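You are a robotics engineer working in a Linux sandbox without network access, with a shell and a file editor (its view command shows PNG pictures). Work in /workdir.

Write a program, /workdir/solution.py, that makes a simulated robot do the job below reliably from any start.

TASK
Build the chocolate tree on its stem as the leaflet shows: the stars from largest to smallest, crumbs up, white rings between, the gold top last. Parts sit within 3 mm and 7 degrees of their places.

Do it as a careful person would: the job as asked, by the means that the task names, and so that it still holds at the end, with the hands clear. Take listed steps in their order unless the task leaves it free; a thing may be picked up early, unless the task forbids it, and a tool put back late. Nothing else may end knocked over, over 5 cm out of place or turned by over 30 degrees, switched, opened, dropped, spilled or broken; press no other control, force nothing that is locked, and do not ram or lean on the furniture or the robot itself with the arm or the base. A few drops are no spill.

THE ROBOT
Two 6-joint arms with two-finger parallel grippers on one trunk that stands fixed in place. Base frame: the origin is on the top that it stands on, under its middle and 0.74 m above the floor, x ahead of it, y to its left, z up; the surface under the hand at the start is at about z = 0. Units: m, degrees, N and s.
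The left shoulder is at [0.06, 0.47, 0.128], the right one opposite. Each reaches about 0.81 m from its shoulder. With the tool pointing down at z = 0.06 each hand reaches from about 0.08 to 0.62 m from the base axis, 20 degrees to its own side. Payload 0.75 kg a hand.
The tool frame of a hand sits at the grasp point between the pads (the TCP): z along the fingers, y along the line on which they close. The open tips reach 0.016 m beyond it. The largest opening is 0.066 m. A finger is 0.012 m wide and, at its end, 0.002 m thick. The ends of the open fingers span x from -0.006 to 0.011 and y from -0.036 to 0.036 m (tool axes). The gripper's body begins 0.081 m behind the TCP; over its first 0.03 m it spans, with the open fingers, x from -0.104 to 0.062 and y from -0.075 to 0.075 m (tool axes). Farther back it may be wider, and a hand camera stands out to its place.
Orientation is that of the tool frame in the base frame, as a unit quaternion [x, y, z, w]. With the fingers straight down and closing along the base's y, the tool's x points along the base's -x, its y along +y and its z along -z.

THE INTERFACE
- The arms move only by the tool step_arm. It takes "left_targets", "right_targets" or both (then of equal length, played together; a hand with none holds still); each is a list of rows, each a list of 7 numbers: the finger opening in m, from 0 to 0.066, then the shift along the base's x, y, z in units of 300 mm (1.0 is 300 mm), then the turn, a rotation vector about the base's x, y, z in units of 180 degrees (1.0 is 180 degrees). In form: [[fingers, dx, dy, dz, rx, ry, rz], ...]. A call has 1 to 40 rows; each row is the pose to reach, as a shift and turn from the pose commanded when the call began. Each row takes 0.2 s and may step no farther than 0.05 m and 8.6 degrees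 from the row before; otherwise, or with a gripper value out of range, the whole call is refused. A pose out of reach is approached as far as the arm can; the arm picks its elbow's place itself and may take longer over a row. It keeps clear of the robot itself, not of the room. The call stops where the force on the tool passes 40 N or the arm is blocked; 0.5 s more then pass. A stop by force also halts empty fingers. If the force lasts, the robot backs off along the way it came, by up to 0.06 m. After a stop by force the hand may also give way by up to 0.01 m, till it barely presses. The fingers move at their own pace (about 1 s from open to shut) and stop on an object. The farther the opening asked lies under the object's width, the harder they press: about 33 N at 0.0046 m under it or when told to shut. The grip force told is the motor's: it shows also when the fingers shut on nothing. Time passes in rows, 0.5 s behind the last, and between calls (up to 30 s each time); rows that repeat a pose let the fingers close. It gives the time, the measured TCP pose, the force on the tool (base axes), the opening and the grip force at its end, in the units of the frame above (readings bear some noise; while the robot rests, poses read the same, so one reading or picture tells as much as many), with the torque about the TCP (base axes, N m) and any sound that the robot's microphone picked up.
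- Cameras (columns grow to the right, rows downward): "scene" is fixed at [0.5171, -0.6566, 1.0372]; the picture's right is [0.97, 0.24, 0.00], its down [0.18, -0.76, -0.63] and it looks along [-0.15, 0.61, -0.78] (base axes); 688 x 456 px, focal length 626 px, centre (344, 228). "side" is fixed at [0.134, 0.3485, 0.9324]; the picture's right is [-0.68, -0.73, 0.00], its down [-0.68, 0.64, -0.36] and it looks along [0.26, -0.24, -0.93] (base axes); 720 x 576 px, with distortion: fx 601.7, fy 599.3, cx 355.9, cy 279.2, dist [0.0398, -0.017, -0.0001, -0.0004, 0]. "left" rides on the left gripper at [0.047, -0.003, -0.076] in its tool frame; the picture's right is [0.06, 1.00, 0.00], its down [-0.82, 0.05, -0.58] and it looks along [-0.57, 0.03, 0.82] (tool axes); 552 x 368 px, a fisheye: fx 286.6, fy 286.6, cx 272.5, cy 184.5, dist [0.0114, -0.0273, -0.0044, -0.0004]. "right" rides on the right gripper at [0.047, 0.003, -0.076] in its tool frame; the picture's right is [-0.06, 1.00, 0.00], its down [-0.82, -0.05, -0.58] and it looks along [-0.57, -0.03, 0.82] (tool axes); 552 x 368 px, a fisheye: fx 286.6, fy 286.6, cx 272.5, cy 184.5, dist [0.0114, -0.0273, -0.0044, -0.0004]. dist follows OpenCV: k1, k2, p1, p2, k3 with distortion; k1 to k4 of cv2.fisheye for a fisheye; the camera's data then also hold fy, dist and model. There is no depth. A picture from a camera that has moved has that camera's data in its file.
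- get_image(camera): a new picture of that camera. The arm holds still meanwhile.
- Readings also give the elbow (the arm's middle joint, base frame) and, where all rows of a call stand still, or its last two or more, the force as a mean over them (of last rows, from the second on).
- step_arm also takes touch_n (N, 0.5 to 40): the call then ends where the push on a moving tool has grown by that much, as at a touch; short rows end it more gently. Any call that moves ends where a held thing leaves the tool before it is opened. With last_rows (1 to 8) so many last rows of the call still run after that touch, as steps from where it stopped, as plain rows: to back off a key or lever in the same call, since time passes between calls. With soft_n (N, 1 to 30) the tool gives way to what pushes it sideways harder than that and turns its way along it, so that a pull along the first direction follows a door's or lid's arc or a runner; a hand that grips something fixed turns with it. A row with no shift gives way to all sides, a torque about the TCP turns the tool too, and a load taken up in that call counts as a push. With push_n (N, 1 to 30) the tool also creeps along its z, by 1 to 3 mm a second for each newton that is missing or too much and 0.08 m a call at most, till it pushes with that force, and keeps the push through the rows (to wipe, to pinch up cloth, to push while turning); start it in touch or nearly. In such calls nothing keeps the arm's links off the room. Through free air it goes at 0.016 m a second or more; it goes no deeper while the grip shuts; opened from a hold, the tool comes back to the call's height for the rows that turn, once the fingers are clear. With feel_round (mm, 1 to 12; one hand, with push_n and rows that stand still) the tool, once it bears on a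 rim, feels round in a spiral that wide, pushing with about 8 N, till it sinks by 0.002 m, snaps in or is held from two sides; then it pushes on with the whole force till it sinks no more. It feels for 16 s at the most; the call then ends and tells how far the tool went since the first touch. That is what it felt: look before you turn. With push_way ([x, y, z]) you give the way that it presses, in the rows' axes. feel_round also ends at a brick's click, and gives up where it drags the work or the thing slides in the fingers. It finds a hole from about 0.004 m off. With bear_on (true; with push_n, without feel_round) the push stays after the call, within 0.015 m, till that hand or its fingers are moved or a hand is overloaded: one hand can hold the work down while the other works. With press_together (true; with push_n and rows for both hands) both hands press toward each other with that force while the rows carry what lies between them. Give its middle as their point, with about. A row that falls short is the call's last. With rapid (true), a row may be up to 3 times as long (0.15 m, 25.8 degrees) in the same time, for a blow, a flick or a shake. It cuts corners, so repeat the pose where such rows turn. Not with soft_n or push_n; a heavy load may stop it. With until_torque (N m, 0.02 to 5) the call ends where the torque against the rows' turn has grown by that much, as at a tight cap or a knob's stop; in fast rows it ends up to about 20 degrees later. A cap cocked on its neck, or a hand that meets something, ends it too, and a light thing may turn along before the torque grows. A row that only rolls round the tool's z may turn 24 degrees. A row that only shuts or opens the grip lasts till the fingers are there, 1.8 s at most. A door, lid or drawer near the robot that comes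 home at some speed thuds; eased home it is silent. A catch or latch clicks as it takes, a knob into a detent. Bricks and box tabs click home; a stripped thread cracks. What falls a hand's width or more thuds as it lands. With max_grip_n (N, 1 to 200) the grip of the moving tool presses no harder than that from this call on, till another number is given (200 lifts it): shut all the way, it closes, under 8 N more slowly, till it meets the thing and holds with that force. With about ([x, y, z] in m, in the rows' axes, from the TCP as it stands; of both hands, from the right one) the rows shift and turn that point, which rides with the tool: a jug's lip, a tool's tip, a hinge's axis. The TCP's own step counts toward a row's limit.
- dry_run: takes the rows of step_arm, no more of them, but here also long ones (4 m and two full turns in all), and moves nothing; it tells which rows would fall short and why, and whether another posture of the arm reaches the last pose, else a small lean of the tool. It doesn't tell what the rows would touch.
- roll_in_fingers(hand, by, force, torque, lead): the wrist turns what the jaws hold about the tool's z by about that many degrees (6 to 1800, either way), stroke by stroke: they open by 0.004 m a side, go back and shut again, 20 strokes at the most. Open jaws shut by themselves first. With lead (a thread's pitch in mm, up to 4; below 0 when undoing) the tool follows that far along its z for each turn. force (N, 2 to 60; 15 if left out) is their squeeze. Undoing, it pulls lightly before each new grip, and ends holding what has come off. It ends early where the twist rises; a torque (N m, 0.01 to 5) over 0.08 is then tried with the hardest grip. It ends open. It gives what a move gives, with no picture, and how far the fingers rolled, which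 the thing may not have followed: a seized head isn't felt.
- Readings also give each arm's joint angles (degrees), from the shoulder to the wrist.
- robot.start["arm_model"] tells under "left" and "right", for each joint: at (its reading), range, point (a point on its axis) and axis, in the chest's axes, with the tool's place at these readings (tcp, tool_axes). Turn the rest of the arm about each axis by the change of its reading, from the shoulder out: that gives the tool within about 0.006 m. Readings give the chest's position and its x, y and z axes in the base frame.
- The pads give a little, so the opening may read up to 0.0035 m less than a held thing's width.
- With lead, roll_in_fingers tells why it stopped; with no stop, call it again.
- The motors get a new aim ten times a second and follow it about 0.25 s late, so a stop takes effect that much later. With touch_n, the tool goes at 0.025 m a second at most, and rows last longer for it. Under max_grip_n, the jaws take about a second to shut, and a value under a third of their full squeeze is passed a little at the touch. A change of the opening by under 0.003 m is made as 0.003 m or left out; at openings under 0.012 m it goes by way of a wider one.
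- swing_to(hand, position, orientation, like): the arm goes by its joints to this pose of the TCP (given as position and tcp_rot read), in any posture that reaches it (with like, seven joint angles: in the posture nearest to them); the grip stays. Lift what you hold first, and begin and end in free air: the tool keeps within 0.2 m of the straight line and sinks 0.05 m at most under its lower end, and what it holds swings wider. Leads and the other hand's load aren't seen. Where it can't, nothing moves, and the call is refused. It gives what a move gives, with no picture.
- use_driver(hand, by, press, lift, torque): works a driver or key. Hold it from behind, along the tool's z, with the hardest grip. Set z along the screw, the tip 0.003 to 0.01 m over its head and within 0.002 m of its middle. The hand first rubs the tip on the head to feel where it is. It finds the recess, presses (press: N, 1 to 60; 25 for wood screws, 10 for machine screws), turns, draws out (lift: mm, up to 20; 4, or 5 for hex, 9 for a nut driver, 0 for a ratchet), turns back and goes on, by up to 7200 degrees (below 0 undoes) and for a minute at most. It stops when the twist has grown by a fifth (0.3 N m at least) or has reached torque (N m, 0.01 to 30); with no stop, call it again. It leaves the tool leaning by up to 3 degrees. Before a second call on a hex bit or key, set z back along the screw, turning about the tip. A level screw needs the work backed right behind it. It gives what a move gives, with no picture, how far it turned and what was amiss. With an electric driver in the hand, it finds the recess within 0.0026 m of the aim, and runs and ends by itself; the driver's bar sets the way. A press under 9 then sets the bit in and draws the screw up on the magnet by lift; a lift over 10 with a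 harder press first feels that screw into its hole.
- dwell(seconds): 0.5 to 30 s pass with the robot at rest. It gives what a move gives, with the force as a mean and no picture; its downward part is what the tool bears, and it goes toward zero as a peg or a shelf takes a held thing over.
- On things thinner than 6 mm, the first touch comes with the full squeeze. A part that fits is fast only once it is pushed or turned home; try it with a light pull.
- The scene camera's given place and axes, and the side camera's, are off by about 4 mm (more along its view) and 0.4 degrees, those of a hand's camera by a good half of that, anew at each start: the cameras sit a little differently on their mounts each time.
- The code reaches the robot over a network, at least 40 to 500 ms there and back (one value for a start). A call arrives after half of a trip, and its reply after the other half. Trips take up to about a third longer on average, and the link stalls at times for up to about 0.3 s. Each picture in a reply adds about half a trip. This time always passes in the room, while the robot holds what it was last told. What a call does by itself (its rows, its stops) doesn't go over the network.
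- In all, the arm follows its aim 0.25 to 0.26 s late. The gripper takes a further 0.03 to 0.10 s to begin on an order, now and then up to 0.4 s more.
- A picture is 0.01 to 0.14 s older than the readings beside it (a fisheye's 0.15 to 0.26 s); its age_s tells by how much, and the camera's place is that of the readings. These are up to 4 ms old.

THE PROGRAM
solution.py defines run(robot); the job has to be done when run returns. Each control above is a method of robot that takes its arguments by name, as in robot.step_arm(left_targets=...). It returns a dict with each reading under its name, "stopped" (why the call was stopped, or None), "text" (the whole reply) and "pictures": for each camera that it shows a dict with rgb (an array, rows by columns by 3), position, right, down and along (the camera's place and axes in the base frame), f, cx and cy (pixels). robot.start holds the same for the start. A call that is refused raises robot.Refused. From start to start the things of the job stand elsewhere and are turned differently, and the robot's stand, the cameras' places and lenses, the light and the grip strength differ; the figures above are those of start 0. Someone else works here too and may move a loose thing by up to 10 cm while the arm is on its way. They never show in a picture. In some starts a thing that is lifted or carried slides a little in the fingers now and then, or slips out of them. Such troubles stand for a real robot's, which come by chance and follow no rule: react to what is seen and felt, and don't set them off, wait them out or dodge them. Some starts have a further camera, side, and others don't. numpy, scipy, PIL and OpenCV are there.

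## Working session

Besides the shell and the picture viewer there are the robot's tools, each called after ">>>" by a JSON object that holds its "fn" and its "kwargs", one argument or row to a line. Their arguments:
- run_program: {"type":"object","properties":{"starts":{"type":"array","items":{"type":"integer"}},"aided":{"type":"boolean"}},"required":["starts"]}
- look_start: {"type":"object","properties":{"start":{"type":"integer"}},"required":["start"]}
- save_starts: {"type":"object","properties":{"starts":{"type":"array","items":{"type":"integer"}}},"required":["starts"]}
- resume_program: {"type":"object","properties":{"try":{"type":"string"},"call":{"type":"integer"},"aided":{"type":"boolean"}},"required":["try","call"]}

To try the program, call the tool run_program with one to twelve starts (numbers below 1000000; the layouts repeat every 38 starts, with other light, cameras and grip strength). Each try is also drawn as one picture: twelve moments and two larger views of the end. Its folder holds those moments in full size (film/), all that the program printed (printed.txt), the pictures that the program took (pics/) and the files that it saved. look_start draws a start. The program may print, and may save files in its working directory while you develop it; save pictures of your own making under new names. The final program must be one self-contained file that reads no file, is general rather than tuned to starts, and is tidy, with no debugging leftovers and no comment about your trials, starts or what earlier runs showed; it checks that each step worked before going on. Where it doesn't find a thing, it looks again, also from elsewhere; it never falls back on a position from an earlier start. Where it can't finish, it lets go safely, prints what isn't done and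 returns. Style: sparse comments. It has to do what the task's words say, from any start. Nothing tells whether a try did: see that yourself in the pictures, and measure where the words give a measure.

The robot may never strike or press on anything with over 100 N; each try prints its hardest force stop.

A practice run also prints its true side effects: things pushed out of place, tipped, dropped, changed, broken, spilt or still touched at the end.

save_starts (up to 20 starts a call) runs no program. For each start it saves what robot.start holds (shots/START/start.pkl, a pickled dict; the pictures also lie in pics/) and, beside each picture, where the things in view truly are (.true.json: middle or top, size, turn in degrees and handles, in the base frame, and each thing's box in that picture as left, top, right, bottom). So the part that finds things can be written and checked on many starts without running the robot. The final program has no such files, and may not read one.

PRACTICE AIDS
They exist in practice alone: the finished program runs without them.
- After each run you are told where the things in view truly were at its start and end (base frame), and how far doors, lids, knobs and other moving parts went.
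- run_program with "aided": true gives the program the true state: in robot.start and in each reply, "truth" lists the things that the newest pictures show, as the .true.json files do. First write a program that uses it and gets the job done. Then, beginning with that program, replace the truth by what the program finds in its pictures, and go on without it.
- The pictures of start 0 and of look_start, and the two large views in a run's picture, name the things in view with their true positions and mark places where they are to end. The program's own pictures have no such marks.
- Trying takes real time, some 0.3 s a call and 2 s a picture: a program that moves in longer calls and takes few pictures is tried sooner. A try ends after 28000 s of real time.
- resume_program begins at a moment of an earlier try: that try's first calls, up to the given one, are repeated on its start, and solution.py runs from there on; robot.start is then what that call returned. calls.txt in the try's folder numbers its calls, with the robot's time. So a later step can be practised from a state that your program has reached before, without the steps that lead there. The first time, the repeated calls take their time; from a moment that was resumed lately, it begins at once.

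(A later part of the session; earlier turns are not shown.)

>>> {"fn": "run_program", "kwargs": {
  "starts": [3,4,6,7,10,11,12,13,14,16,17,18],
  "aided": true
}}

```text
start 3: the program ran to its end; ended at 897 s after 469 calls; force stops 0; side effects: none; picture: runs/011_start3/film.png
truly, at the start (base frame, m): chocolate tree stem middle [0.219, -0.019, 0.073], turned -99.0 degrees; largest chocolate star middle [0.239, 0.133, 0.006], turned -94.0 degrees; white chocolate ring middle [0.344, 0.134, 0.006], turned 146.0 degrees; large chocolate star middle [0.236, -0.179, 0.006], turned -91.0 degrees; white chocolate ring middle [0.351, -0.067, 0.006], turned -64.0 degrees; medium chocolate star middle [0.161, 0.297, 0.006], turned -80.0 degrees; white chocolate ring middle [0.325, 0.205, 0.006], turned -107.0 degrees; small chocolate star middle [0.103, -0.314, 0.006], turned -65.0 degrees; white chocolate ring middle [0.378, -0.187, 0.006], turned -111.0 degrees; smallest chocolate star middle [0.279, 0.337, 0.006], turned -92.0 degrees; gold tree top middle [0.303, -0.31, 0.026], turned -110.0 degrees; tree leaflet middle [0.494, 0.07, 0.133], turned -87.0 degrees
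truly, at the end (base frame, m): chocolate tree stem middle [0.219, -0.021, 0.073], turned -99.0 degrees; largest chocolate star middle [0.219, -0.021, 0.036], turned -160.0 degrees; white chocolate ring middle [0.219, -0.021, 0.116], turned 166.0 degrees; large chocolate star middle [0.219, -0.021, 0.059], turned -69.0 degrees; white chocolate ring middle [0.22, -0.021, 0.07], turned -123.0 degrees; medium chocolate star middle [0.219, -0.021, 0.081], turned -40.0 degrees; white chocolate ring middle [0.219, -0.021, 0.047], turned -125.0 degrees; small chocolate star middle [0.219, -0.021, 0.104], turned -70.0 degrees; white chocolate ring middle [0.219, -0.02, 0.093], turned -130.0 degrees; smallest chocolate star middle [0.219, -0.021, 0.127], turned -160.0 degrees; gold tree top middle [0.219, -0.021, 0.158], turned -99.0 degrees
stack 10 t 896.8 troubles None

start 4: the program ran to its end; ended at 990 s after 498 calls; force stops 0; side effects: none; picture: runs/011_start4/film.png
truly, at the start (base frame, m): chocolate tree stem middle [0.261, -0.062, 0.073], turned -98.0 degrees; largest chocolate star middle [0.17, 0.103, 0.006], turned -89.0 degrees; white chocolate ring middle [0.399, -0.045, 0.006], turned -99.0 degrees; large chocolate star middle [0.231, -0.224, 0.006], turned -53.0 degrees; white chocolate ring middle [0.389, -0.195, 0.006], turned -97.0 degrees; medium chocolate star middle [0.3, 0.155, 0.006], turned -84.0 degrees; white chocolate ring middle [0.383, 0.166, 0.006], turned -55.0 degrees; small chocolate star middle [0.236, -0.369, 0.006], turned -63.0 degrees; white chocolate ring middle [0.379, -0.268, 0.006], turned -64.0 degrees; smallest chocolate star middle [0.414, 0.258, 0.006], turned -160.0 degrees; gold tree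 top middle [0.338, -0.354, 0.026], turned 166.0 degrees; tree leaflet middle [0.584, -0.167, 0.133], turned -77.0 degrees
truly, at the end (base frame, m): chocolate tree stem middle [0.262, -0.065, 0.073], turned -98.0 degrees; largest chocolate star middle [0.262, -0.065, 0.036], turned -97.0 degrees; white chocolate ring middle [0.262, -0.065, 0.093], turned -136.0 degrees; large chocolate star middle [0.262, -0.065, 0.059], turned -68.0 degrees; white chocolate ring middle [0.262, -0.065, 0.07], turned -74.0 degrees; medium chocolate star middle [0.262, -0.065, 0.081], turned -157.0 degrees; white chocolate ring middle [0.262, -0.065, 0.116], turned -93.0 degrees; small chocolate star middle [0.262, -0.065, 0.104], turned -9.0 degrees; white chocolate ring middle [0.262, -0.065, 0.047], turned -45.0 degrees; smallest chocolate star middle [0.262, -0.065, 0.127], turned 142.0 degrees; gold tree top middle [0.262, -0.065, 0.158], turned -98.0 degrees; tree leaflet middle [0.584, -0.167, 0.133], turned -77.0 degrees
stack 10 t 989.6 troubles ['the largest star is no longer in its place']

start 6: the program ran to its end; ended at 1092 s after 564 calls; force stops 0; side effects: none; picture: runs/011_start6/film.png
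truly, at the start (base frame, m): chocolate tree stem middle [0.237, 0.098, 0.073], turned -83.0 degrees; largest chocolate star middle [0.209, 0.262, 0.006], turned -91.0 degrees; white chocolate ring middle [0.405, 0.203, 0.006], turned 15.0 degrees; large chocolate star middle [0.197, -0.065, 0.006], turned -70.0 degrees; white chocolate ring middle [0.296, -0.023, 0.006], turned -114.0 degrees; medium chocolate star middle [0.213, 0.405, 0.006], turned -74.0 degrees; white chocolate ring middle [0.39, 0.262, 0.006], turned -121.0 degrees; small chocolate star middle [0.172, -0.209, 0.006], turned 161.0 degrees; white chocolate ring middle [0.305, -0.078, 0.006], turned -95.0 degrees; smallest chocolate star middle [0.325, 0.417, 0.006], turned -126.0 degrees; gold tree top middle [0.445, -0.12, 0.026], turned 104.0 degrees; tree leaflet middle [0.611, 0.099, 0.133], turned -91.0 degrees; pie dish middle [0.56, -0.43, 0.023], turned -90.0 degrees
truly, at the end (base frame, m): chocolate tree stem middle [0.237, 0.098, 0.073], turned -83.0 degrees; largest chocolate star middle [0.237, 0.097, 0.036], turned -143.0 degrees; white chocolate ring middle [0.237, 0.097, 0.047], turned -11.0 degrees; large chocolate star middle [0.237, 0.098, 0.059], turned -53.0 degrees; white chocolate ring middle [0.237, 0.098, 0.093], turned -113.0 degrees; medium chocolate star middle [0.237, 0.098, 0.081], turned -143.0 degrees; white chocolate ring middle [0.237, 0.098, 0.07], turned -143.0 degrees; small chocolate star middle [0.237, 0.098, 0.104], turned 127.0 degrees; white chocolate ring middle [0.237, 0.097, 0.116], turned -99.0 degrees; smallest chocolate star middle [0.237, 0.098, 0.127], turned 157.0 degrees; gold tree top middle [0.237, 0.098, 0.158], turned 98.0 degrees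; pie dish middle [0.56, -0.43, 0.023], turned -90.0 degrees
stack 10 t 1092.0 troubles ['the fingers did not close on the medium star', 'the hand does not get down to the medium star']

start 7: the program ran to its end; ended at 985 s after 453 calls; force stops 0; side effects: none; picture: runs/011_start7/film.png
truly, at the start (base frame, m): chocolate tree stem middle [0.308, -0.062, 0.073], turned -82.0 degrees; largest chocolate star middle [0.182, 0.103, 0.006], turned -91.0 degrees; white chocolate ring middle [0.313, 0.12, 0.006], turned 19.0 degrees; large chocolate star middle [0.223, -0.215, 0.006], turned -66.0 degrees; white chocolate ring middle [0.337, -0.177, 0.006], turned -114.0 degrees; medium chocolate star middle [0.167, 0.249, 0.006], turned -36.0 degrees; white chocolate ring middle [0.405, 0.168, 0.006], turned -98.0 degrees; small chocolate star middle [0.171, -0.367, 0.006], turned -17.0 degrees; white chocolate ring middle [0.353, -0.286, 0.006], turned 59.0 degrees; smallest chocolate star middle [0.345, 0.243, 0.006], turned -27.0 degrees; gold tree top middle [0.345, -0.358, 0.026], turned -78.0 degrees; tree leaflet middle [0.565, -0.017, 0.133], turned -94.0 degrees; pie dish middle [0.61, -0.58, 0.023], turned -90.0 degrees
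truly, at the end (base frame, m): chocolate tree stem middle [0.309, -0.067, 0.073], turned -83.0 degrees; largest chocolate star middle [0.309, -0.068, 0.036], turned -142.0 degrees; large chocolate star middle [0.309, -0.068, 0.059], turned -53.0 degrees; white chocolate ring middle [0.31, -0.067, 0.07], turned -38.0 degrees; medium chocolate star middle [0.31, -0.067, 0.081], turned -83.0 degrees; white chocolate ring middle [0.31, -0.067, 0.093], turned -121.0 degrees; small chocolate star middle [0.309, -0.067, 0.104], turned 7.0 degrees; white chocolate ring middle [0.309, -0.068, 0.047], turned 56.0 degrees; smallest chocolate star middle [0.309, -0.067, 0.127], turned -142.0 degrees; gold tree top middle [0.309, -0.068, 0.158], turned -83.0 degrees
stack 10 t 984.4 troubles None

start 10: the program ran to its end; ended at 931 s after 462 calls; force stops 0; side effects: none; picture: runs/011_start10/film.png
truly, at the start (base frame, m): chocolate tree stem middle [0.277, 0.132, 0.073], turned -86.0 degrees; largest chocolate star middle [0.231, 0.28, 0.006], turned 97.0 degrees; white chocolate ring middle [0.333, 0.232, 0.006], turned -90.0 degrees; large chocolate star middle [0.208, -0.038, 0.006], turned -46.0 degrees; white chocolate ring middle [0.407, 0.14, 0.006], turned 24.0 degrees; medium chocolate star middle [0.254, 0.41, 0.006], turned -82.0 degrees; white chocolate ring middle [0.386, 0.209, 0.006], turned 43.0 degrees; small chocolate star middle [0.209, -0.18, 0.006], turned 111.0 degrees; white chocolate ring middle [0.354, -0.073, 0.006], turned -87.0 degrees; smallest chocolate star middle [0.377, 0.399, 0.006], turned -69.0 degrees; gold tree top middle [0.324, -0.014, 0.026], turned -103.0 degrees; tree leaflet middle [0.579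, 0.149, 0.133], turned -84.0 degrees
truly, at the end (base frame, m): chocolate tree stem middle [0.277, 0.131, 0.073], turned -86.0 degrees; largest chocolate star middle [0.277, 0.131, 0.036], turned 34.0 degrees; white chocolate ring middle [0.277, 0.132, 0.093], turned 164.0 degrees; large chocolate star middle [0.277, 0.132, 0.059], turned -57.0 degrees; white chocolate ring middle [0.278, 0.131, 0.047], turned 15.0 degrees; medium chocolate star middle [0.277, 0.132, 0.081], turned -87.0 degrees; white chocolate ring middle [0.277, 0.132, 0.07], turned 33.0 degrees; small chocolate star middle [0.277, 0.132, 0.104], turned 123.0 degrees; white chocolate ring middle [0.278, 0.131, 0.116], turned -75.0 degrees; smallest chocolate star middle [0.278, 0.132, 0.127], turned -27.0 degrees; gold tree top middle [0.277, 0.132, 0.158], turned -87.0 degrees
stack 10 t 931.0 troubles None

start 11: the program ran to its end; ended at 831 s after 450 calls; force stops 0; side effects: none; picture: runs/011_start11/film.png
truly, at the start (base frame, m): chocolate tree stem middle [0.2, -0.007, 0.073], turned -95.0 degrees; largest chocolate star middle [0.115, 0.16, 0.006], turned -168.0 degrees; white chocolate ring middle [0.332, 0.109, 0.006], turned -40.0 degrees; large chocolate star middle [0.159, -0.148, 0.006], turned -86.0 degrees; white chocolate ring middle [0.341, -0.049, 0.006], turned -56.0 degrees; medium chocolate star middle [0.165, 0.314, 0.006], turned -59.0 degrees; white chocolate ring middle [0.254, 0.204, 0.006], turned -88.0 degrees; small chocolate star middle [0.104, -0.277, 0.006], turned -125.0 degrees; white chocolate ring middle [0.311, -0.124, 0.006], turned -152.0 degrees; smallest chocolate star middle [0.318, 0.272, 0.006], turned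 -48.0 degrees; gold tree top middle [0.238, -0.252, 0.026], turned 43.0 degrees; tree leaflet middle [0.503, 0.05, 0.133], turned -81.0 degrees
truly, at the end (base frame, m): chocolate tree stem middle [0.2, -0.006, 0.073], turned -94.0 degrees; largest chocolate star middle [0.2, -0.007, 0.036], turned -154.0 degrees; white chocolate ring middle [0.2, -0.007, 0.116], turned -34.0 degrees; large chocolate star middle [0.2, -0.006, 0.059], turned -64.0 degrees; white chocolate ring middle [0.2, -0.006, 0.047], turned -49.0 degrees; medium chocolate star middle [0.2, -0.006, 0.081], turned -94.0 degrees; white chocolate ring middle [0.2, -0.007, 0.093], turned -84.0 degrees; small chocolate star middle [0.2, -0.007, 0.104], turned -124.0 degrees; white chocolate ring middle [0.2, -0.006, 0.07], turned -148.0 degrees; smallest chocolate star middle [0.2, -0.007, 0.127], turned -94.0 degrees; gold tree top middle [0.2, -0.006, 0.158], turned 86.0 degrees; cereal bowl middle [0.56, 0.51, 0.034], turned -90.0 degrees; pie dish middle [0.51, -0.53, 0.023], turned -90.0 degrees
stack 10 t 830.8 troubles None

start 12: the program ran to its end; ended at 1051 s after 483 calls; force stops 0; side effects: none; picture: runs/011_start12/film.png
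truly, at the start (base frame, m): chocolate tree stem middle [0.142, 0.005, 0.073], turned 96.0 degrees; largest chocolate star middle [0.073, 0.156, 0.006], turned -87.0 degrees; white chocolate ring middle [0.171, 0.116, 0.006], turned -91.0 degrees; large chocolate star middle [0.064, -0.165, 0.006], turned -70.0 degrees; white chocolate ring middle [0.216, -0.115, 0.006], turned 123.0 degrees; medium chocolate star middle [0.064, 0.31, 0.006], turned -127.0 degrees; white chocolate ring middle [0.25, 0.19, 0.006], turned -80.0 degrees; small chocolate star middle [0.076, -0.294, 0.006], turned -169.0 degrees; white chocolate ring middle [0.259, -0.224, 0.006], turned -89.0 degrees; smallest chocolate star middle [0.295, 0.344, 0.006], turned -154.0 degrees; gold tree top middle [0.224, -0.283, 0.026], turned -95.0 degrees; tree leaflet middle [0.399, 0.06, 0.133], turned -88.0 degrees
truly, at the end (base frame, m): chocolate tree stem middle [0.141, 0.004, 0.073], turned 96.0 degrees; largest chocolate star middle [0.141, 0.004, 0.036], turned -81.0 degrees; white chocolate ring middle [0.141, 0.004, 0.116], turned 126.0 degrees; large chocolate star middle [0.141, 0.003, 0.059], turned -113.0 degrees; white chocolate ring middle [0.141, 0.004, 0.047], turned 121.0 degrees; medium chocolate star middle [0.141, 0.004, 0.081], turned -143.0 degrees; white chocolate ring middle [0.141, 0.004, 0.093], turned -13.0 degrees; small chocolate star middle [0.141, 0.004, 0.104], turned 126.0 degrees; white chocolate ring middle [0.141, 0.003, 0.07], turned -92.0 degrees; smallest chocolate star middle [0.141, 0.004, 0.127], turned -144.0 degrees; gold tree top middle [0.141, 0.004, 0.158], turned -84.0 degrees; cereal bowl middle [0.51, 0.51, 0.034], turned -90.0 degrees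; pie dish middle [0.46, -0.53, 0.023], turned -90.0 degrees; tree leaflet middle [0.399, 0.06, 0.133], turned -88.0 degrees
stack 10 t 1051.0 troubles ['the right arm stopped: stopped in row 5 (right hand): the held thing l']

start 13: the program ran to its end; ended at 1128 s after 557 calls; force stops 0; side effects: none; picture: runs/011_start13/film.png
truly, at the start (base frame, m): chocolate tree stem middle [0.173, -0.004, 0.073], turned -89.0 degrees; largest chocolate star middle [0.158, 0.15, 0.006], turned -93.0 degrees; white chocolate ring middle [0.262, 0.114, 0.006], turned -69.0 degrees; large chocolate star middle [0.057, -0.143, 0.006], turned -79.0 degrees; white chocolate ring middle [0.264, -0.148, 0.006], turned -125.0 degrees; medium chocolate star middle [0.161, 0.288, 0.006], turned -31.0 degrees; white chocolate ring middle [0.254, 0.183, 0.006], turned -96.0 degrees; small chocolate star middle [0.05, -0.283, 0.006], turned -62.0 degrees; white chocolate ring middle [0.194, -0.147, 0.006], turned -82.0 degrees; smallest chocolate star middle [0.377, 0.34, 0.006], turned 114.0 degrees; gold tree top middle [0.279, -0.287, 0.026], turned -89.0 degrees; tree leaflet middle [0.475, -0.051, 0.133], turned -105.0 degrees; pie dish middle [0.51, -0.53, 0.023], turned -90.0 degrees
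truly, at the end (base frame, m): chocolate tree stem middle [0.174, -0.001, 0.073], turned -89.0 degrees; largest chocolate star middle [0.174, -0.001, 0.036], turned -90.0 degrees; white chocolate ring middle [0.173, -0.001, 0.116], turned -57.0 degrees; large chocolate star middle [0.174, -0.001, 0.059], turned -120.0 degrees; white chocolate ring middle [0.174, -0.001, 0.047], turned -115.0 degrees; medium chocolate star middle [0.174, -0.001, 0.081], turned 31.0 degrees; white chocolate ring middle [0.174, -0.001, 0.093], turned -106.0 degrees; small chocolate star middle [0.174, -0.001, 0.104], turned -119.0 degrees; white chocolate ring middle [0.174, -0.001, 0.07], turned -70.0 degrees; smallest chocolate star middle [0.174, -0.001, 0.127], turned 31.0 degrees; gold tree top middle [0.174, -0.001, 0.158], turned -89.0 degrees; cereal bowl middle [0.56, 0.51, 0.034], turned -90.0 degrees; pie dish middle [0.51, -0.53, 0.023], turned -90.0 degrees; tree leaflet middle [0.475, -0.051, 0.133], turned -105.0 degrees
stack 10 t 1127.5 troubles ['the left arm stopped: stopped in row 7 (left hand): the held thing lef', 'the fingers did not close on the medium star']

start 14: the program ran to its end; ended at 912 s after 444 calls; force stops 0; side effects: none; picture: runs/011_start14/film.png
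truly, at the start (base frame, m): chocolate tree stem middle [0.242, 0.007, 0.073], turned -85.0 degrees; largest chocolate star middle [0.23, 0.15, 0.006], turned -90.0 degrees; white chocolate ring middle [0.359, -0.006, 0.006], turned -108.0 degrees; large chocolate star middle [0.244, -0.123, 0.006], turned -178.0 degrees; white chocolate ring middle [0.33, -0.147, 0.006], turned 19.0 degrees; medium chocolate star middle [0.14, 0.29, 0.006], turned -25.0 degrees; white chocolate ring middle [0.332, 0.139, 0.006], turned -157.0 degrees; small chocolate star middle [0.245, -0.264, 0.006], turned -172.0 degrees; white chocolate ring middle [0.372, -0.225, 0.006], turned -65.0 degrees; smallest chocolate star middle [0.314, 0.309, 0.006], turned -20.0 degrees; gold tree top middle [0.324, -0.314, 0.026], turned -92.0 degrees; tree leaflet middle [0.55, 0.091, 0.133], turned -72.0 degrees
truly, at the end (base frame, m): chocolate tree stem middle [0.242, 0.005, 0.073], turned -85.0 degrees; largest chocolate star middle [0.242, 0.005, 0.036], turned -88.0 degrees; white chocolate ring middle [0.242, 0.005, 0.116], turned -76.0 degrees; large chocolate star middle [0.242, 0.005, 0.059], turned -176.0 degrees; white chocolate ring middle [0.242, 0.005, 0.093], turned -7.0 degrees; medium chocolate star middle [0.242, 0.005, 0.081], turned 34.0 degrees; white chocolate ring middle [0.242, 0.005, 0.047], turned -169.0 degrees; small chocolate star middle [0.242, 0.005, 0.104], turned 123.0 degrees; white chocolate ring middle [0.242, 0.005, 0.07], turned -31.0 degrees; smallest chocolate star middle [0.242, 0.005, 0.127], turned 34.0 degrees; gold tree top middle [0.242, 0.005, 0.158], turned -85.0 degrees
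stack 10 t 912.0 troubles None

start 16: the program ran to its end; ended at 1057 s after 477 calls; force stops 0; side effects: none; picture: runs/011_start16/film.png
truly, at the start (base frame, m): chocolate tree stem middle [0.285, 0.04, 0.073], turned -92.0 degrees; largest chocolate star middle [0.222, 0.187, 0.006], turned -86.0 degrees; white chocolate ring middle [0.42, 0.075, 0.006], turned -119.0 degrees; large chocolate star middle [0.204, -0.118, 0.006], turned -100.0 degrees; white chocolate ring middle [0.316, -0.082, 0.006], turned 122.0 degrees; medium chocolate star middle [0.202, 0.322, 0.006], turned -32.0 degrees; white chocolate ring middle [0.377, 0.2, 0.006], turned 100.0 degrees; small chocolate star middle [0.177, -0.281, 0.006], turned -68.0 degrees; white chocolate ring middle [0.319, -0.196, 0.006], turned -121.0 degrees; smallest chocolate star middle [0.349, 0.311, 0.006], turned 130.0 degrees; gold tree top middle [0.277, -0.253, 0.026], turned 111.0 degrees; tree leaflet middle [0.581, 0.002, 0.133], turned -96.0 degrees; pie dish middle [0.56, -0.48, 0.023], turned -90.0 degrees
truly, at the end (base frame, m): chocolate tree stem middle [0.286, 0.036, 0.073], turned -92.0 degrees; largest chocolate star middle [0.286, 0.035, 0.036], turned -93.0 degrees; white chocolate ring middle [0.286, 0.036, 0.07], turned -113.0 degrees; large chocolate star middle [0.286, 0.036, 0.059], turned -122.0 degrees; white chocolate ring middle [0.286, 0.036, 0.116], turned 131.0 degrees; medium chocolate star middle [0.286, 0.036, 0.081], turned -154.0 degrees; white chocolate ring middle [0.286, 0.036, 0.047], turned 63.0 degrees; small chocolate star middle [0.286, 0.036, 0.104], turned -62.0 degrees; white chocolate ring middle [0.286, 0.036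, 0.093], turned -98.0 degrees; smallest chocolate star middle [0.286, 0.035, 0.127], turned 88.0 degrees; gold tree top middle [0.286, 0.036, 0.158], turned 88.0 degrees; pie dish middle [0.56, -0.48, 0.023], turned -90.0 degrees
stack 10 t 1056.6 troubles None

start 17: the program ran to its end; ended at 905 s after 440 calls; force stops 0; side effects: none; picture: runs/011_start17/film.png
truly, at the start (base frame, m): chocolate tree stem middle [0.324, -0.008, 0.073], turned -93.0 degrees; largest chocolate star middle [0.153, 0.138, 0.006], turned -126.0 degrees; white chocolate ring middle [0.374, 0.117, 0.006], turned -117.0 degrees; large chocolate star middle [0.197, -0.163, 0.006], turned -70.0 degrees; white chocolate ring middle [0.337, -0.175, 0.006], turned -77.0 degrees; medium chocolate star middle [0.288, 0.2, 0.006], turned -76.0 degrees; white chocolate ring middle [0.373, 0.174, 0.006], turned -104.0 degrees; small chocolate star middle [0.235, -0.342, 0.006], turned 84.0 degrees; white chocolate ring middle [0.409, -0.249, 0.006], turned -78.0 degrees; smallest chocolate star middle [0.306, 0.305, 0.006], turned -65.0 degrees; gold tree top middle [0.31, -0.313, 0.026], turned -62.0 degrees; tree leaflet middle [0.589, -0.071, 0.133], turned -101.0 degrees
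truly, at the end (base frame, m): chocolate tree stem middle [0.331, -0.013, 0.073], turned -93.0 degrees; largest chocolate star middle [0.33, -0.013, 0.036], turned -93.0 degrees; white chocolate ring middle [0.331, -0.014, 0.07], turned -110.0 degrees; large chocolate star middle [0.331, -0.014, 0.059], turned -63.0 degrees; white chocolate ring middle [0.33, -0.014, 0.047], turned -41.0 degrees; medium chocolate star middle [0.331, -0.014, 0.081], turned -32.0 degrees; white chocolate ring middle [0.331, -0.013, 0.093], turned -118.0 degrees; small chocolate star middle [0.331, -0.014, 0.104], turned 117.0 degrees; white chocolate ring middle [0.331, -0.014, 0.116], turned 108.0 degrees; smallest chocolate star middle [0.331, -0.014, 0.127], turned -93.0 degrees; gold tree top middle [0.331, -0.013, 0.158], turned -93.0 degrees
stack 10 t 905.1 troubles None

start 18: the program ran to its end; ended at 1097 s after 512 calls; force stops 0; side effects: none; picture: runs/011_start18/film.png
truly, at the start (base frame, m): chocolate tree stem middle [0.32, 0.099, 0.073], turned -87.0 degrees; largest chocolate star middle [0.16, 0.181, 0.006], turned -77.0 degrees; white chocolate ring middle [0.324, 0.23, 0.006], turned 140.0 degrees; large chocolate star middle [0.164, -0.008, 0.006], turned -126.0 degrees; white chocolate ring middle [0.424, 0.013, 0.006], turned -116.0 degrees; medium chocolate star middle [0.197, 0.323, 0.006], turned 69.0 degrees; white chocolate ring middle [0.477, 0.194, 0.006], turned -79.0 degrees; small chocolate star middle [0.234, -0.139, 0.006], turned -45.0 degrees; white chocolate ring middle [0.336, -0.1, 0.006], turned -93.0 degrees; smallest chocolate star middle [0.466, 0.335, 0.006], turned -87.0 degrees; gold tree top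 middle [0.301, -0.234, 0.026], turned -106.0 degrees; tree leaflet middle [0.631, 0.083, 0.133], turned -87.0 degrees
truly, at the end (base frame, m): chocolate tree stem middle [0.322, 0.098, 0.073], turned -87.0 degrees; largest chocolate star middle [0.322, 0.098, 0.036], turned -28.0 degrees; white chocolate ring middle [0.322, 0.097, 0.047], turned 132.0 degrees; large chocolate star middle [0.322, 0.098, 0.059], turned -58.0 degrees; white chocolate ring middle [0.322, 0.098, 0.093], turned -97.0 degrees; medium chocolate star middle [0.322, 0.098, 0.081], turned 92.0 degrees; white chocolate ring middle [0.322, 0.098, 0.07], turned -6.0 degrees; small chocolate star middle [0.322, 0.098, 0.104], turned 3.0 degrees; white chocolate ring middle [0.322, 0.097, 0.116], turned -61.0 degrees; smallest chocolate star middle [0.322, 0.098, 0.127], turned -27.0 degrees; gold tree top middle [0.322, 0.098, 0.158], turned -88.0 degrees
stack 10 t 1097.2 troubles None
```

```bash
cd /workdir; for s in 4 6 12 13; do echo == $s; grep -E "PLAN|TROUBLE|STOPPED|SOUND|TRUTH|STRAIGHTEN|map" runs/011_start$s/log.txt | cut -c1-330; done; ls runs/011_start12 | head -20
```

```text
== 4
    6 TRUTH chocolate tree stem [261. -62.  73.] -98.0 0
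  156 map [('medium star', [294.0, 156.0, 0.0, 37.0]), ('largest star', [163.0, 104.0, -2.0, 31.0]), ('white ring', [395.0, -44.0, -0.0, 0.0]), ('large star', [226.0, -225.0, -0.0, 7.0]), ('white ring', [385.0, -193.0, 1.0, -0.0]), ('white ring', [376.0, -270.0, 1.0, -0.0]), ('white ring', [376.0, 163.0, 2.0, 0.0]), ('small star
  156 PLAN call 63 largest star right 0.016 tilt 13 cost 0.1 [162.6 103.7] False
  187 TRUTH largest chocolate star [122. 138.   6.] -85.0 0
  189 TRUTH largest chocolate star [113. 145.   6.] -85.0 0
  196 TROUBLE call 70 the largest star is no longer in its place
  256 map [('medium star', [293.0, 157.0, -1.0, 36.0]), ('white ring', [378.0, 168.0, -1.0, -0.0]), ('largest star', [106.0, 147.0, -2.0, 35.0]), ('large star', [226.0, -224.0, -2.0, 7.0]), ('white ring', [386.0, -195.0, -2.0, 0.0]), ('white ring', [395.0, -43.0, -0.0, 0.0]), ('smallest star', [407.0, 261.0, -0.0, 21.0]), ('gold
  256 PLAN call 99 largest star left 0.016 tilt 13 cost 0.4 [105.8 146.7] False
  291 TRUTH largest chocolate star [113. 150.  37.] -85.0 1
  296 TRUTH largest chocolate star [263. -60. 197.] -98.0 1
  337 TRUTH largest chocolate star [261. -62.  36.] -96.0 0
  343 PLAN call 144 white ring right 0.028 tilt -6 cost 0.0 [ 374.9 -268.4] False
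  380 TRUTH white chocolate ring [ 374. -270.   34.] -65.0 2
  385 TRUTH white chocolate ring [ 246. -105.  207.] -42.0 2
  387 TRUTH white chocolate ring [ 239. -108.  179.] -43.0 0
  390 TRUTH white chocolate ring [259. -61. 165.] -43.0 1
  412 TRUTH white chocolate ring [261. -62.  47.] -45.0 0
  418 PLAN call 186 large star right 0.016 tilt 11 cost 0.1 [ 226.3 -224.3] False
  436 TRUTH large chocolate star [ 227. -228.   37.] -54.0 1
  440 TRUTH large chocolate star [260. -68. 200.] -68.0 1
  471 TRUTH large chocolate star [261. -63.  59.] -67.0 0
  477 PLAN call 223 white ring right 0.028 tilt -6 cost 0.0 [ 385.8 -194.8] False
  503 TRUTH white chocolate ring [ 245. -100.  203.] -74.0 0
  534 TRUTH white chocolate ring [261. -63.  70.] -74.0 0
  540 PLAN call 260 medium star left 0.016 tilt 4 cost 0.5 [292.6 157. ] False
  566 TRUTH medium chocolate star [298. 158.  35.] -84.0 1
  572 TRUTH medium chocolate star [270. -51. 187.] -157.0 3
  578 TRUTH medium chocolate star [261. -62. 169.] -158.0 0
  604 TRUTH medium chocolate star [261. -63.  82.] -157.0 0
  611 PLAN call 298 white ring right 0.028 tilt -6 cost 1.2 [394.8 -43.5] False
  644 TRUTH white chocolate ring [399. -44.  37.] -98.0 1
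  649 TRUTH white chocolate ring [ 243. -101.  201.] -135.0 2
  694 TRUTH white chocolate ring [261. -63.  93.] -135.0 0
  699 PLAN call 342 small star right 0.052 tilt -8 cost 0.1 [ 231.5 -370. ] False
  728 TRUTH small chocolate star [ 231. -371.   40.] -63.0 1
  733 TRUTH small chocolate star [237. -99. 198.] -8.0 1
  738 TRUTH small chocolate star [259. -59. 167.] -8.0 2
  757 TRUTH small chocolate star [261. -63. 104.] -8.0 0
  764 PLAN call 380 white ring left 0.028 tilt 16 cost 3.0 [377.9 167.6] False
  814 TRUTH white chocolate ring [260. -20. 206.] -93.0 1
  817 TRUTH white chocolate ring [251. -14. 180.] -93.0 1
  819 TRUTH white chocolate ring [262. -65. 165.] -93.0 1
  841 TRUTH chocolate tree stem [262. -65.  73.] -98.0 0
  841 TRUTH largest chocolate star [262. -65.  36.] -97.0 0
  841 TRUTH white chocolate ring [262. -65.  47.] -45.0 0
  845 TRUTH white chocolate ring [262. -65. 116.] -93.0 0
  850 PLAN call 425 smallest star left 0.043 tilt 16 cost 3.2 [406.9 260.9] False
  877 TRUTH smallest chocolate star [411. 259.  32.] -160.0 1
  882 TRUTH smallest chocolate star [276. -19. 204.] 142.0 0
  888 TRUTH smallest chocolate star [261. -66. 166.] 142.0 2
  906 TRUTH smallest chocolate star [262. -65. 127.] 142.0 0
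  913 PLAN call 459 gold top right 0.009 tilt -8 cost 0.2 [ 333.6 -354.8] False
  949 TRUTH gold tree top [ 333. -356.   57.] 166.0 2
  956 TRUTH gold tree top [ 262. -112.  228.] -99.0 2
  962 TRUTH gold tree top [262. -64. 185.] -98.0 1
  976 TRUTH gold tree top [262. -65. 158.] -98.0 0
== 6
    6 TRUTH chocolate tree stem [237.  98.  73.] -83.0 0
  156 map [('large star', [199.0, -70.0, 1.0, 50.0]), ('white ring', [409.0, 199.0, 0.0, 0.0]), ('white ring', [305.0, -82.0, -0.0, 0.0]), ('largest star', [214.0, 261.0, -1.0, 29.0]), ('white ring', [298.0, -28.0, -0.0, 0.0]), ('gold top', [445.0, -128.0, -0.0, 100.0]), ('small star', [172.0, -214.0, -2.0, 41.0]), ('white ring'
  156 PLAN call 63 largest star left 0.016 tilt 13 cost 0.4 [213.7 260.8] False
  207 TRUTH largest chocolate star [206. 266.  38.] -91.0 1
  212 TRUTH largest chocolate star [240. 101. 201.] -142.0 1
  242 TRUTH largest chocolate star [237.  97.  36.] -143.0 0
  247 PLAN call 103 white ring left 0.028 tilt -6 cost 0.0 [409.4 199. ] False
  268 TRUTH white chocolate ring [401. 206.  31.] 14.0 2
  273 TRUTH white chocolate ring [224. 134. 205.] -8.0 0
  278 TRUTH white chocolate ring [235.  98. 164.] -9.0 1
  304 TRUTH white chocolate ring [237.  98.  47.] -11.0 0
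  309 PLAN call 140 large star left 0.016 tilt 11 cost 0.0 [199.2 -69.8] False
  334 TRUTH large chocolate star [230.  98. 210.] -53.0 1
  336 TRUTH large chocolate star [232. 109. 187.] -52.0 1
  338 TRUTH large chocolate star [235. 100. 163.] -53.0 2
  361 TRUTH large chocolate star [237.  98.  59.] -53.0 0
  366 PLAN call 176 white ring left 0.028 tilt -6 cost 0.0 [394.9 258.6] False
  389 TRUTH white chocolate ring [388. 266.  34.] -121.0 2
  394 TRUTH white chocolate ring [222. 135. 208.] -144.0 1
  396 TRUTH white chocolate ring [217. 140. 181.] -144.0 0
  428 TRUTH white chocolate ring [237.  98.  70.] -144.0 0
  434 PLAN call 216 medium star left 0.052 tilt -8 cost 1.0 [218.5 405.1] False
  456 TROUBLE call 226 the fingers did not close on the medium star
  462 TRUTH medium chocolate star [209. 402.   6.] -74.0 0
  513 map [('small star', [173.0, -214.0, -2.0, 41.0]), ('gold top', [448.0, -124.0, 1.0, 102.0]), ('white ring', [308.0, -81.0, -2.0, 0.0]), ('white ring', [296.0, -33.0, 2.0, -0.0]), ('smallest star', [331.0, 416.0, -1.0, 54.0]), ('medium star', [214.0, 403.0, -0.0, 46.0])]
  513 PLAN call 254 medium star left 0.052 tilt -8 cost 1.2 [213.8 402.6] False
  553 TROUBLE call 278 the hand does not get down to the medium star
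  606 map [('small star', [173.0, -214.0, -2.0, 41.0]), ('gold top', [446.0, -124.0, 0.0, 105.0]), ('white ring', [307.0, -81.0, 1.0, -0.0]), ('smallest star', [331.0, 416.0, -0.0, 54.0]), ('medium star', [213.0, 402.0, 0.0, 46.0]), ('white ring', [297.0, -26.0, -0.0, 0.0])]
  606 PLAN call 305 medium star left 0.052 tilt 0 cost 1.6 [213.5 402. ] False
  641 TRUTH medium chocolate star [204. 403.  40.] -74.0 1
  647 TRUTH medium chocolate star [237. 146. 199.] -142.0 1
  651 TRUTH medium chocolate star [236. 100. 165.] -143.0 1
  672 TRUTH medium chocolate star [237.  98.  82.] -142.0 0
  678 PLAN call 341 white ring left 0.028 tilt 0 cost 0.5 [297.3 -25.7] False
  703 TRUTH white chocolate ring [220. 133. 212.] -116.0 1
  706 TRUTH white chocolate ring [216. 143. 188.] -117.0 1
  708 TRUTH white chocolate ring [236.  96. 166.] -116.0 1
  731 TRUTH white chocolate ring [237.  97.  93.] -116.0 0
  736 PLAN call 376 small star right 0.052 tilt -8 cost 2.6 [ 172.8 -214.1] [170. -60.]
  769 TRUTH small chocolate star [ 169. -214.   38.] 161.0 1
  774 TRUTH small chocolate star [173. -53.  53.] 149.0 0
  784 TRUTH small chocolate star [169. -56.   6.] 148.0 0
  784 PLAN call 400 small star left 0.052 tilt -8 cost 0.4 [169.2 -60.8] False
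  821 TRUTH small chocolate star [210. 127. 211.] 128.0 2
  824 TRUTH small chocolate star [210. 140. 189.] 127.0 0
  826 TRUTH small chocolate star [235.  95. 166.] 127.0 2
  845 TRUTH small chocolate star [237.  98. 104.] 127.0 0
  851 PLAN call 436 white ring left 0.028 tilt 16 cost 3.0 [306.8 -81. ] False
  876 TRUTH white chocolate ring [218. 133. 217.] -99.0 1
  898 TRUTH white chocolate ring [237.  97. 116.] -99.0 0
  904 PLAN call 467 smallest star left 0.043 tilt -8 cost 0.0 [331.1 416. ] False
  927 TRUTH smallest chocolate star [320. 419.  37.] -125.0 1
  933 TRUTH smallest chocolate star [237. 144. 203.] 157.0 0
  938 TRUTH smallest chocolate star [236.  98. 164.] 157.0 2
  957 TRUTH smallest chocolate star [237.  98. 127.] 157.0 0
  963 PLAN call 500 gold top right 0.009 tilt -8 cost 2.5 [ 446.5 -123.6] [130. -20.]
 1002 TRUTH gold tree top [134. -13.  82.] 90.0 2
 1005 TRUTH gold tree top [130. -17.  54.] 89.0 0
 1013 TRUTH gold tree top [129. -17.  26.] 89.0 0
 1013 PLAN call 525 gold top left 0.009 tilt -8 cost 0.0 [130.2 -20.5] False
 1053 TRUTH gold tree top [233. 136. 227.] 97.0 1
 1058 TRUTH gold tree top [237.  98. 186.] 98.0 1
 1079 TRUTH gold tree top [237.  98. 158.] 98.0 0
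== 12
    6 TRUTH chocolate tree stem [142.   5.  73.] 96.0 0
  141 map [('white ring', [210.0, -113.0, -2.0, -0.0]), ('large star', [58.0, -165.0, 1.0, 51.0]), ('white ring', [244.0, 191.0, -1.0, 0.0]), ('largest star', [66.0, 157.0, 1.0, 34.0]), ('white ring', [255.0, -222.0, -2.0, 0.0]), ('white ring', [165.0, 113.0, 0.0, -0.0]), ('gold top', [221.0, -281.0, -0.0, 84.0]), ('small star',
  141 PLAN call 51 largest star left 0.016 tilt 13 cost 0.2 [ 65.7 157.1] False
  186 TRUTH largest chocolate star [ 73. 160.  38.] -87.0 1
  191 TRUTH largest chocolate star [140.   9. 200.] -84.0 1
  194 TRUTH largest chocolate star [141.  15. 179.] -83.0 1
  229 TRUTH largest chocolate star [142.   5.  36.] -81.0 0
  235 PLAN call 91 white ring right 0.028 tilt -6 cost 0.0 [ 209.9 -113.3] False
  273 TRUTH white chocolate ring [ 215. -119.   34.] 123.0 2
  278 TRUTH white chocolate ring [135. -40. 205.] 120.0 2
  281 TRUTH white chocolate ring [131. -46. 178.] 120.0 1
  284 TRUTH white chocolate ring [139.   5. 165.] 121.0 0
  313 TRUTH white chocolate ring [142.   5.  47.] 121.0 0
  320 PLAN call 133 large star right 0.016 tilt 11 cost 0.2 [  58.3 -164.7] False
  344 TRUTH large chocolate star [  63. -171.   39.] -70.0 1
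  350 TRUTH large chocolate star [137.   0. 200.] -114.0 1
  352 TRUTH large chocolate star [138.  -6. 175.] -114.0 5
  405 TRUTH large chocolate star [141.   5.  59.] -113.0 0
  411 PLAN call 179 white ring right 0.028 tilt -6 cost 0.1 [ 254.9 -221.7] False
  437 TRUTH white chocolate ring [ 257. -228.   38.] -89.0 1
  442 TRUTH white chocolate ring [136. -38. 197.] -93.0 1
  476 TRUTH white chocolate ring [141.   5.  70.] -93.0 0
  483 PLAN call 216 medium star left 0.052 tilt -8 cost 1.0 [ 56.3 310.7] False
  524 TRUTH medium chocolate star [ 64. 313.  41.] -127.0 5
  530 TRUTH medium chocolate star [136.  49. 193.] -144.0 1
  536 TRUTH medium chocolate star [143.   3. 165.] -144.0 2
  561 TRUTH medium chocolate star [141.   5.  82.] -143.0 0
  567 PLAN call 257 white ring left 0.028 tilt -6 cost 1.1 [244.1 191.3] False
  596 TRUTH white chocolate ring [248. 194.  36.] -90.0 1
  602 TRUTH white chocolate ring [141.  46. 201.] -13.0 2
  608 TRUTH white chocolate ring [142.   0. 165.] -13.0 2
  632 TRUTH white chocolate ring [141.   4.  93.] -13.0 0
  638 PLAN call 292 small star right 0.052 tilt -8 cost 0.0 [  71.3 -293.6] False
  676 STOPPED call 309 stopped in row 5 (right hand): the held thing left the tool; the commanded pose is now the measured one
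  676 TROUBLE call 309 the right arm stopped: stopped in row 5 (right hand): the held thing left the tool; the commanded pose is now the measured one
  677 TRUTH small chocolate star [  76. -297.    6.] -168.0 0
  744 map [('white ring', [165.0, 116.0, 0.0, -0.0]), ('gold top', [220.0, -280.0, -0.0, 84.0]), ('smallest star', [290.0, 345.0, -0.0, 26.0]), ('small star', [73.0, -297.0, -1.0, 12.0])]
  744 PLAN call 339 small star right 0.052 tilt -8 cost 0.2 [  72.6 -296.7] False
  778 TRUTH small chocolate star [  78. -303.   41.] -169.0 1
  785 TRUTH small chocolate star [120. -36. 197.] 126.0 2
  791 TRUTH small chocolate star [139.   4. 165.] 126.0 2
  817 TRUTH small chocolate star [141.   4. 104.] 126.0 0
  824 PLAN call 377 white ring left 0.028 tilt -6 cost 2.7 [165.2 115.8] False
  865 TRUTH white chocolate ring [169. 120.  35.] -91.0 1
  872 TRUTH white chocolate ring [142.  62. 212.] 154.0 2
  908 TRUTH white chocolate ring [141.   4. 116.] 126.0 0
  914 PLAN call 417 smallest star left 0.043 tilt -8 cost 1.0 [289.6 345.3] False
  936 TRUTH smallest chocolate star [292. 347.  39.] -154.0 1
  942 TRUTH smallest chocolate star [143.  47. 199.] -144.0 2
  948 TRUTH smallest chocolate star [140.   2. 168.] -144.0 2
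  967 TRUTH smallest chocolate star [141.   4. 127.] -144.0 0
  973 PLAN call 447 gold top right 0.009 tilt -8 cost 0.1 [ 220.3 -280.2] False
 1005 TRUTH gold tree top [ 223. -286.   60.] -94.0 1
 1011 TRUTH gold tree top [151. -44. 220.] -84.0 1
 1017 TRUTH gold tree top [142.   3. 186.] -83.0 1
 1036 TRUTH gold tree top [141.   4. 158.] -84.0 0
== 13
    6 TRUTH chocolate tree stem [173.  -4.  73.] -89.0 0
  146 map [('largest star', [152.0, 148.0, 0.0, 28.0]), ('white ring', [190.0, -150.0, -2.0, -0.0]), ('white ring', [255.0, 111.0, -2.0, -0.0]), ('white ring', [248.0, 181.0, -2.0, -0.0]), ('white ring', [261.0, -151.0, -1.0, 0.0]), ('large star', [50.0, -148.0, -0.0, 41.0]), ('medium star', [154.0, 283.0, -0.0, 30.0]), ('gold t
  146 PLAN call 57 largest star left 0.016 tilt 13 cost 0.2 [151.6 147.6] False
  200 TRUTH largest chocolate star [156. 155.  35.] -93.0 1
  204 TRUTH largest chocolate star [176.  -1. 202.] -89.0 1
  207 TRUTH largest chocolate star [175.   5. 181.] -89.0 0
  240 TRUTH largest chocolate star [173.  -3.  36.] -90.0 0
  245 PLAN call 103 white ring right 0.028 tilt -6 cost 0.0 [ 260.7 -150.6] False
  283 TRUTH white chocolate ring [ 263. -151.   35.] -126.0 2
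  288 TRUTH white chocolate ring [163. -46. 205.] -115.0 2
  293 TRUTH white chocolate ring [171.  -4. 165.] -114.0 1
  327 TRUTH white chocolate ring [174.  -2.  47.] -116.0 0
  333 PLAN call 150 large star right 0.016 tilt 11 cost 0.1 [  50.3 -148.3] False
  358 TRUTH large chocolate star [  57. -149.   38.] -79.0 1
  363 TRUTH large chocolate star [167.  -7. 201.] -119.0 1
  396 TRUTH large chocolate star [174.  -2.  59.] -120.0 0
  402 PLAN call 190 white ring right 0.028 tilt -6 cost 0.0 [ 189.5 -150. ] False
  431 TRUTH white chocolate ring [ 191. -150.   38.] -81.0 2
  435 TRUTH white chocolate ring [161. -44. 199.] -70.0 1
  440 TRUTH white chocolate ring [173.  -2. 165.] -70.0 1
  465 TRUTH chocolate tree stem [174.  -1.  73.] -89.0 0
  472 TRUTH white chocolate ring [174.  -1.  70.] -70.0 0
  478 PLAN call 233 medium star left 0.016 tilt 4 cost 0.2 [154.3 283.3] False
  508 TRUTH medium chocolate star [157. 292.  38.] -30.0 1
  510 STOPPED call 250 stopped in row 7 (left hand): the held thing left the tool; the commanded pose is now the measured one
  510 TRUTH medium chocolate star [161. 354.   6.] 26.0 180
  510 TROUBLE call 250 the left arm stopped: stopped in row 7 (left hand): the held thing left the tool; the commanded pose is now the measured one
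  566 map [('white ring', [248.0, 179.0, -2.0, 0.0]), ('white ring', [256.0, 111.0, -2.0, -0.0]), ('smallest star', [372.0, 337.0, 0.0, 54.0]), ('small star', [49.0, -289.0, -0.0, -1.0]), ('gold top', [276.0, -291.0, -0.0, 92.0]), ('medium star', [155.0, 350.0, 0.0, 26.0])]
  566 PLAN call 278 medium star left 0.052 tilt -8 cost 1.6 [154.7 350.2] False
  607 TROUBLE call 295 the fingers did not close on the medium star
  666 map [('white ring', [249.0, 180.0, -2.0, 0.0]), ('white ring', [256.0, 112.0, -1.0, -0.0]), ('smallest star', [372.0, 336.0, -0.0, 54.0]), ('gold top', [276.0, -291.0, -0.0, 93.0]), ('medium star', [153.0, 350.0, -1.0, 25.0]), ('small star', [49.0, -289.0, -1.0, -1.0])]
  666 PLAN call 323 medium star left 0.052 tilt -8 cost 3.4 [152.7 350. ] False
  698 TRUTH medium chocolate star [157. 356.  38.] 24.0 174
  704 TRUTH medium chocolate star [178.  45. 194.] 31.0 178
  709 TRUTH medium chocolate star [175.  -2. 166.] 31.0 177
  736 TRUTH medium chocolate star [174.  -1.  82.] 31.0 180
  742 PLAN call 361 white ring left 0.028 tilt -6 cost 0.0 [248.6 179.7] False
  768 TRUTH white chocolate ring [251. 188.  36.] -97.0 1
  772 TRUTH white chocolate ring [163.  37. 203.] -106.0 1
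  813 TRUTH white chocolate ring [174.  -1.  93.] -106.0 0
  819 PLAN call 403 small star right 0.052 tilt -8 cost 0.1 [  48.6 -288.6] False
  858 TRUTH small chocolate star [  50. -288.   42.] -62.0 1
  864 TRUTH small chocolate star [149. -39. 193.] -118.0 2
  870 TRUTH small chocolate star [171.  -2. 169.] -119.0 3
  897 TRUTH small chocolate star [174.  -1. 104.] -119.0 0
  903 PLAN call 448 white ring left 0.028 tilt -6 cost 0.0 [256. 112.] False
  934 TRUTH white chocolate ring [258. 119.  32.] -69.0 2
  938 TRUTH white chocolate ring [160.  38. 203.] -57.0 2
  941 TRUTH white chocolate ring [156.  44. 180.] -57.0 1
  975 TRUTH white chocolate ring [173.  -1. 116.] -57.0 0
  981 PLAN call 486 smallest star left 0.043 tilt -8 cost 0.1 [371.8 336.3] False
 1009 TRUTH smallest chocolate star [371. 341.  35.] 114.0 2
 1016 TRUTH smallest chocolate star [179.  44. 202.] 31.0 1
 1021 TRUTH smallest chocolate star [173.   2. 166.] 31.0 2
 1047 TRUTH smallest chocolate star [174.  -1. 127.] 31.0 0
 1054 PLAN call 521 gold top right 0.009 tilt -8 cost 0.6 [ 275.9 -291.5] False
 1083 TRUTH gold tree top [ 277. -289.   58.] -89.0 1
 1088 TRUTH gold tree top [180. -48. 220.] -89.0 1
 1094 TRUTH gold tree top [173.   2. 186.] -89.0 1
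 1114 TRUTH gold tree top [174.  -1. 158.] -89.0 0
calls.txt
film
film.png
log.pkl
log.txt
pics
printed.txt
solution.py
```

```bash
cd /workdir/dev; cat yaws.py; python3 yaws.py 011_start7 011_start17 011_start16 011_start4 2>&1 | head -80
```

```text
from lib import *
import sys
for r in sys.argv[1:]:
    print('==',r); views,fits=runlog(r); last={}; stem=None
    for n,v in views.items():
        tr=v['truth'] or []
        for t in tr:
            if 'stem' in t['name']:
                c=np.array(t['centre'][:2])*1e3
                if stem is None or norm(c-stem[0])>1.5 or abs(t['yaw']-stem[1])>1.5 or t['tilt']>0:
                    print(f"  #{n} c{v['call']} {v['arm']} held {v['held'] and v['held'][0]} z{v['tool'][2,3]*1e3:.0f} STEM",c,t['yaw'],t['tilt']); stem=(c,t['yaw'])
        for t in tr:
            k=kind_of(t['name'])
            if k in STARS+(TOP,) and stem and norm(np.array(t['centre'][:2])*1e3-stem[0])<5 and not (v['held'] and v['held'][0]==k.name):
                e=wrap(t['yaw']-stem[1]-dict(ORDER)[k],k.period/DEG)
                if abs(e-last.get(k,0))>1.5: print(f"  #{n} c{v['call']} {v['arm']} held {v['held'] and v['held'][0]} z{v['tool'][2,3]*1e3:.0f}",k.name,'%.0f'%e,t['tilt']); last[k]=e
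== 011_start7
  #1 c5 right held None z300 STEM [308. -62.] -82.0 0
  #76 c279 left held white ring z136 STEM [308. -63.] -82.0 1
  #77 c283 left held white ring z109 STEM [309. -65.] -83.0 0
  #77 c283 left held white ring z109 largest star 2 0
  #96 c360 left held white ring z132 STEM [309. -67.] -83.0 0
== 011_start17
  #1 c5 right held None z299 STEM [324.  -8.] -93.0 0
  #38 c133 right held white ring z108 STEM [325.  -6.] -92.0 0
  #58 c212 left held white ring z135 STEM [327.  -6.] -93.0 0
  #59 c216 left held white ring z112 STEM [328.  -8.] -93.0 0
  #77 c286 left held white ring z136 STEM [330. -12.] -93.0 0
== 011_start16
  #1 c5 right held None z300 STEM [285.  40.] -92.0 0
  #47 c172 right held large star z132 STEM [284.  37.] -92.0 0
  #49 c179 right held large star z74 STEM [284.  35.] -92.0 0
  #58 c216 left held white ring z133 STEM [284.  33.] -92.0 0
  #80 c302 right held white ring z110 STEM [286.  35.] -92.0 0
  #81 c307 right held None z228 medium star -2 0
== 011_start4
  #1 c5 right held None z300 STEM [261. -62.] -98.0 0
  #39 c144 left held None z231 largest star 2 0
  #111 c420 left held white ring z133 STEM [262. -65.] -98.0 0
```

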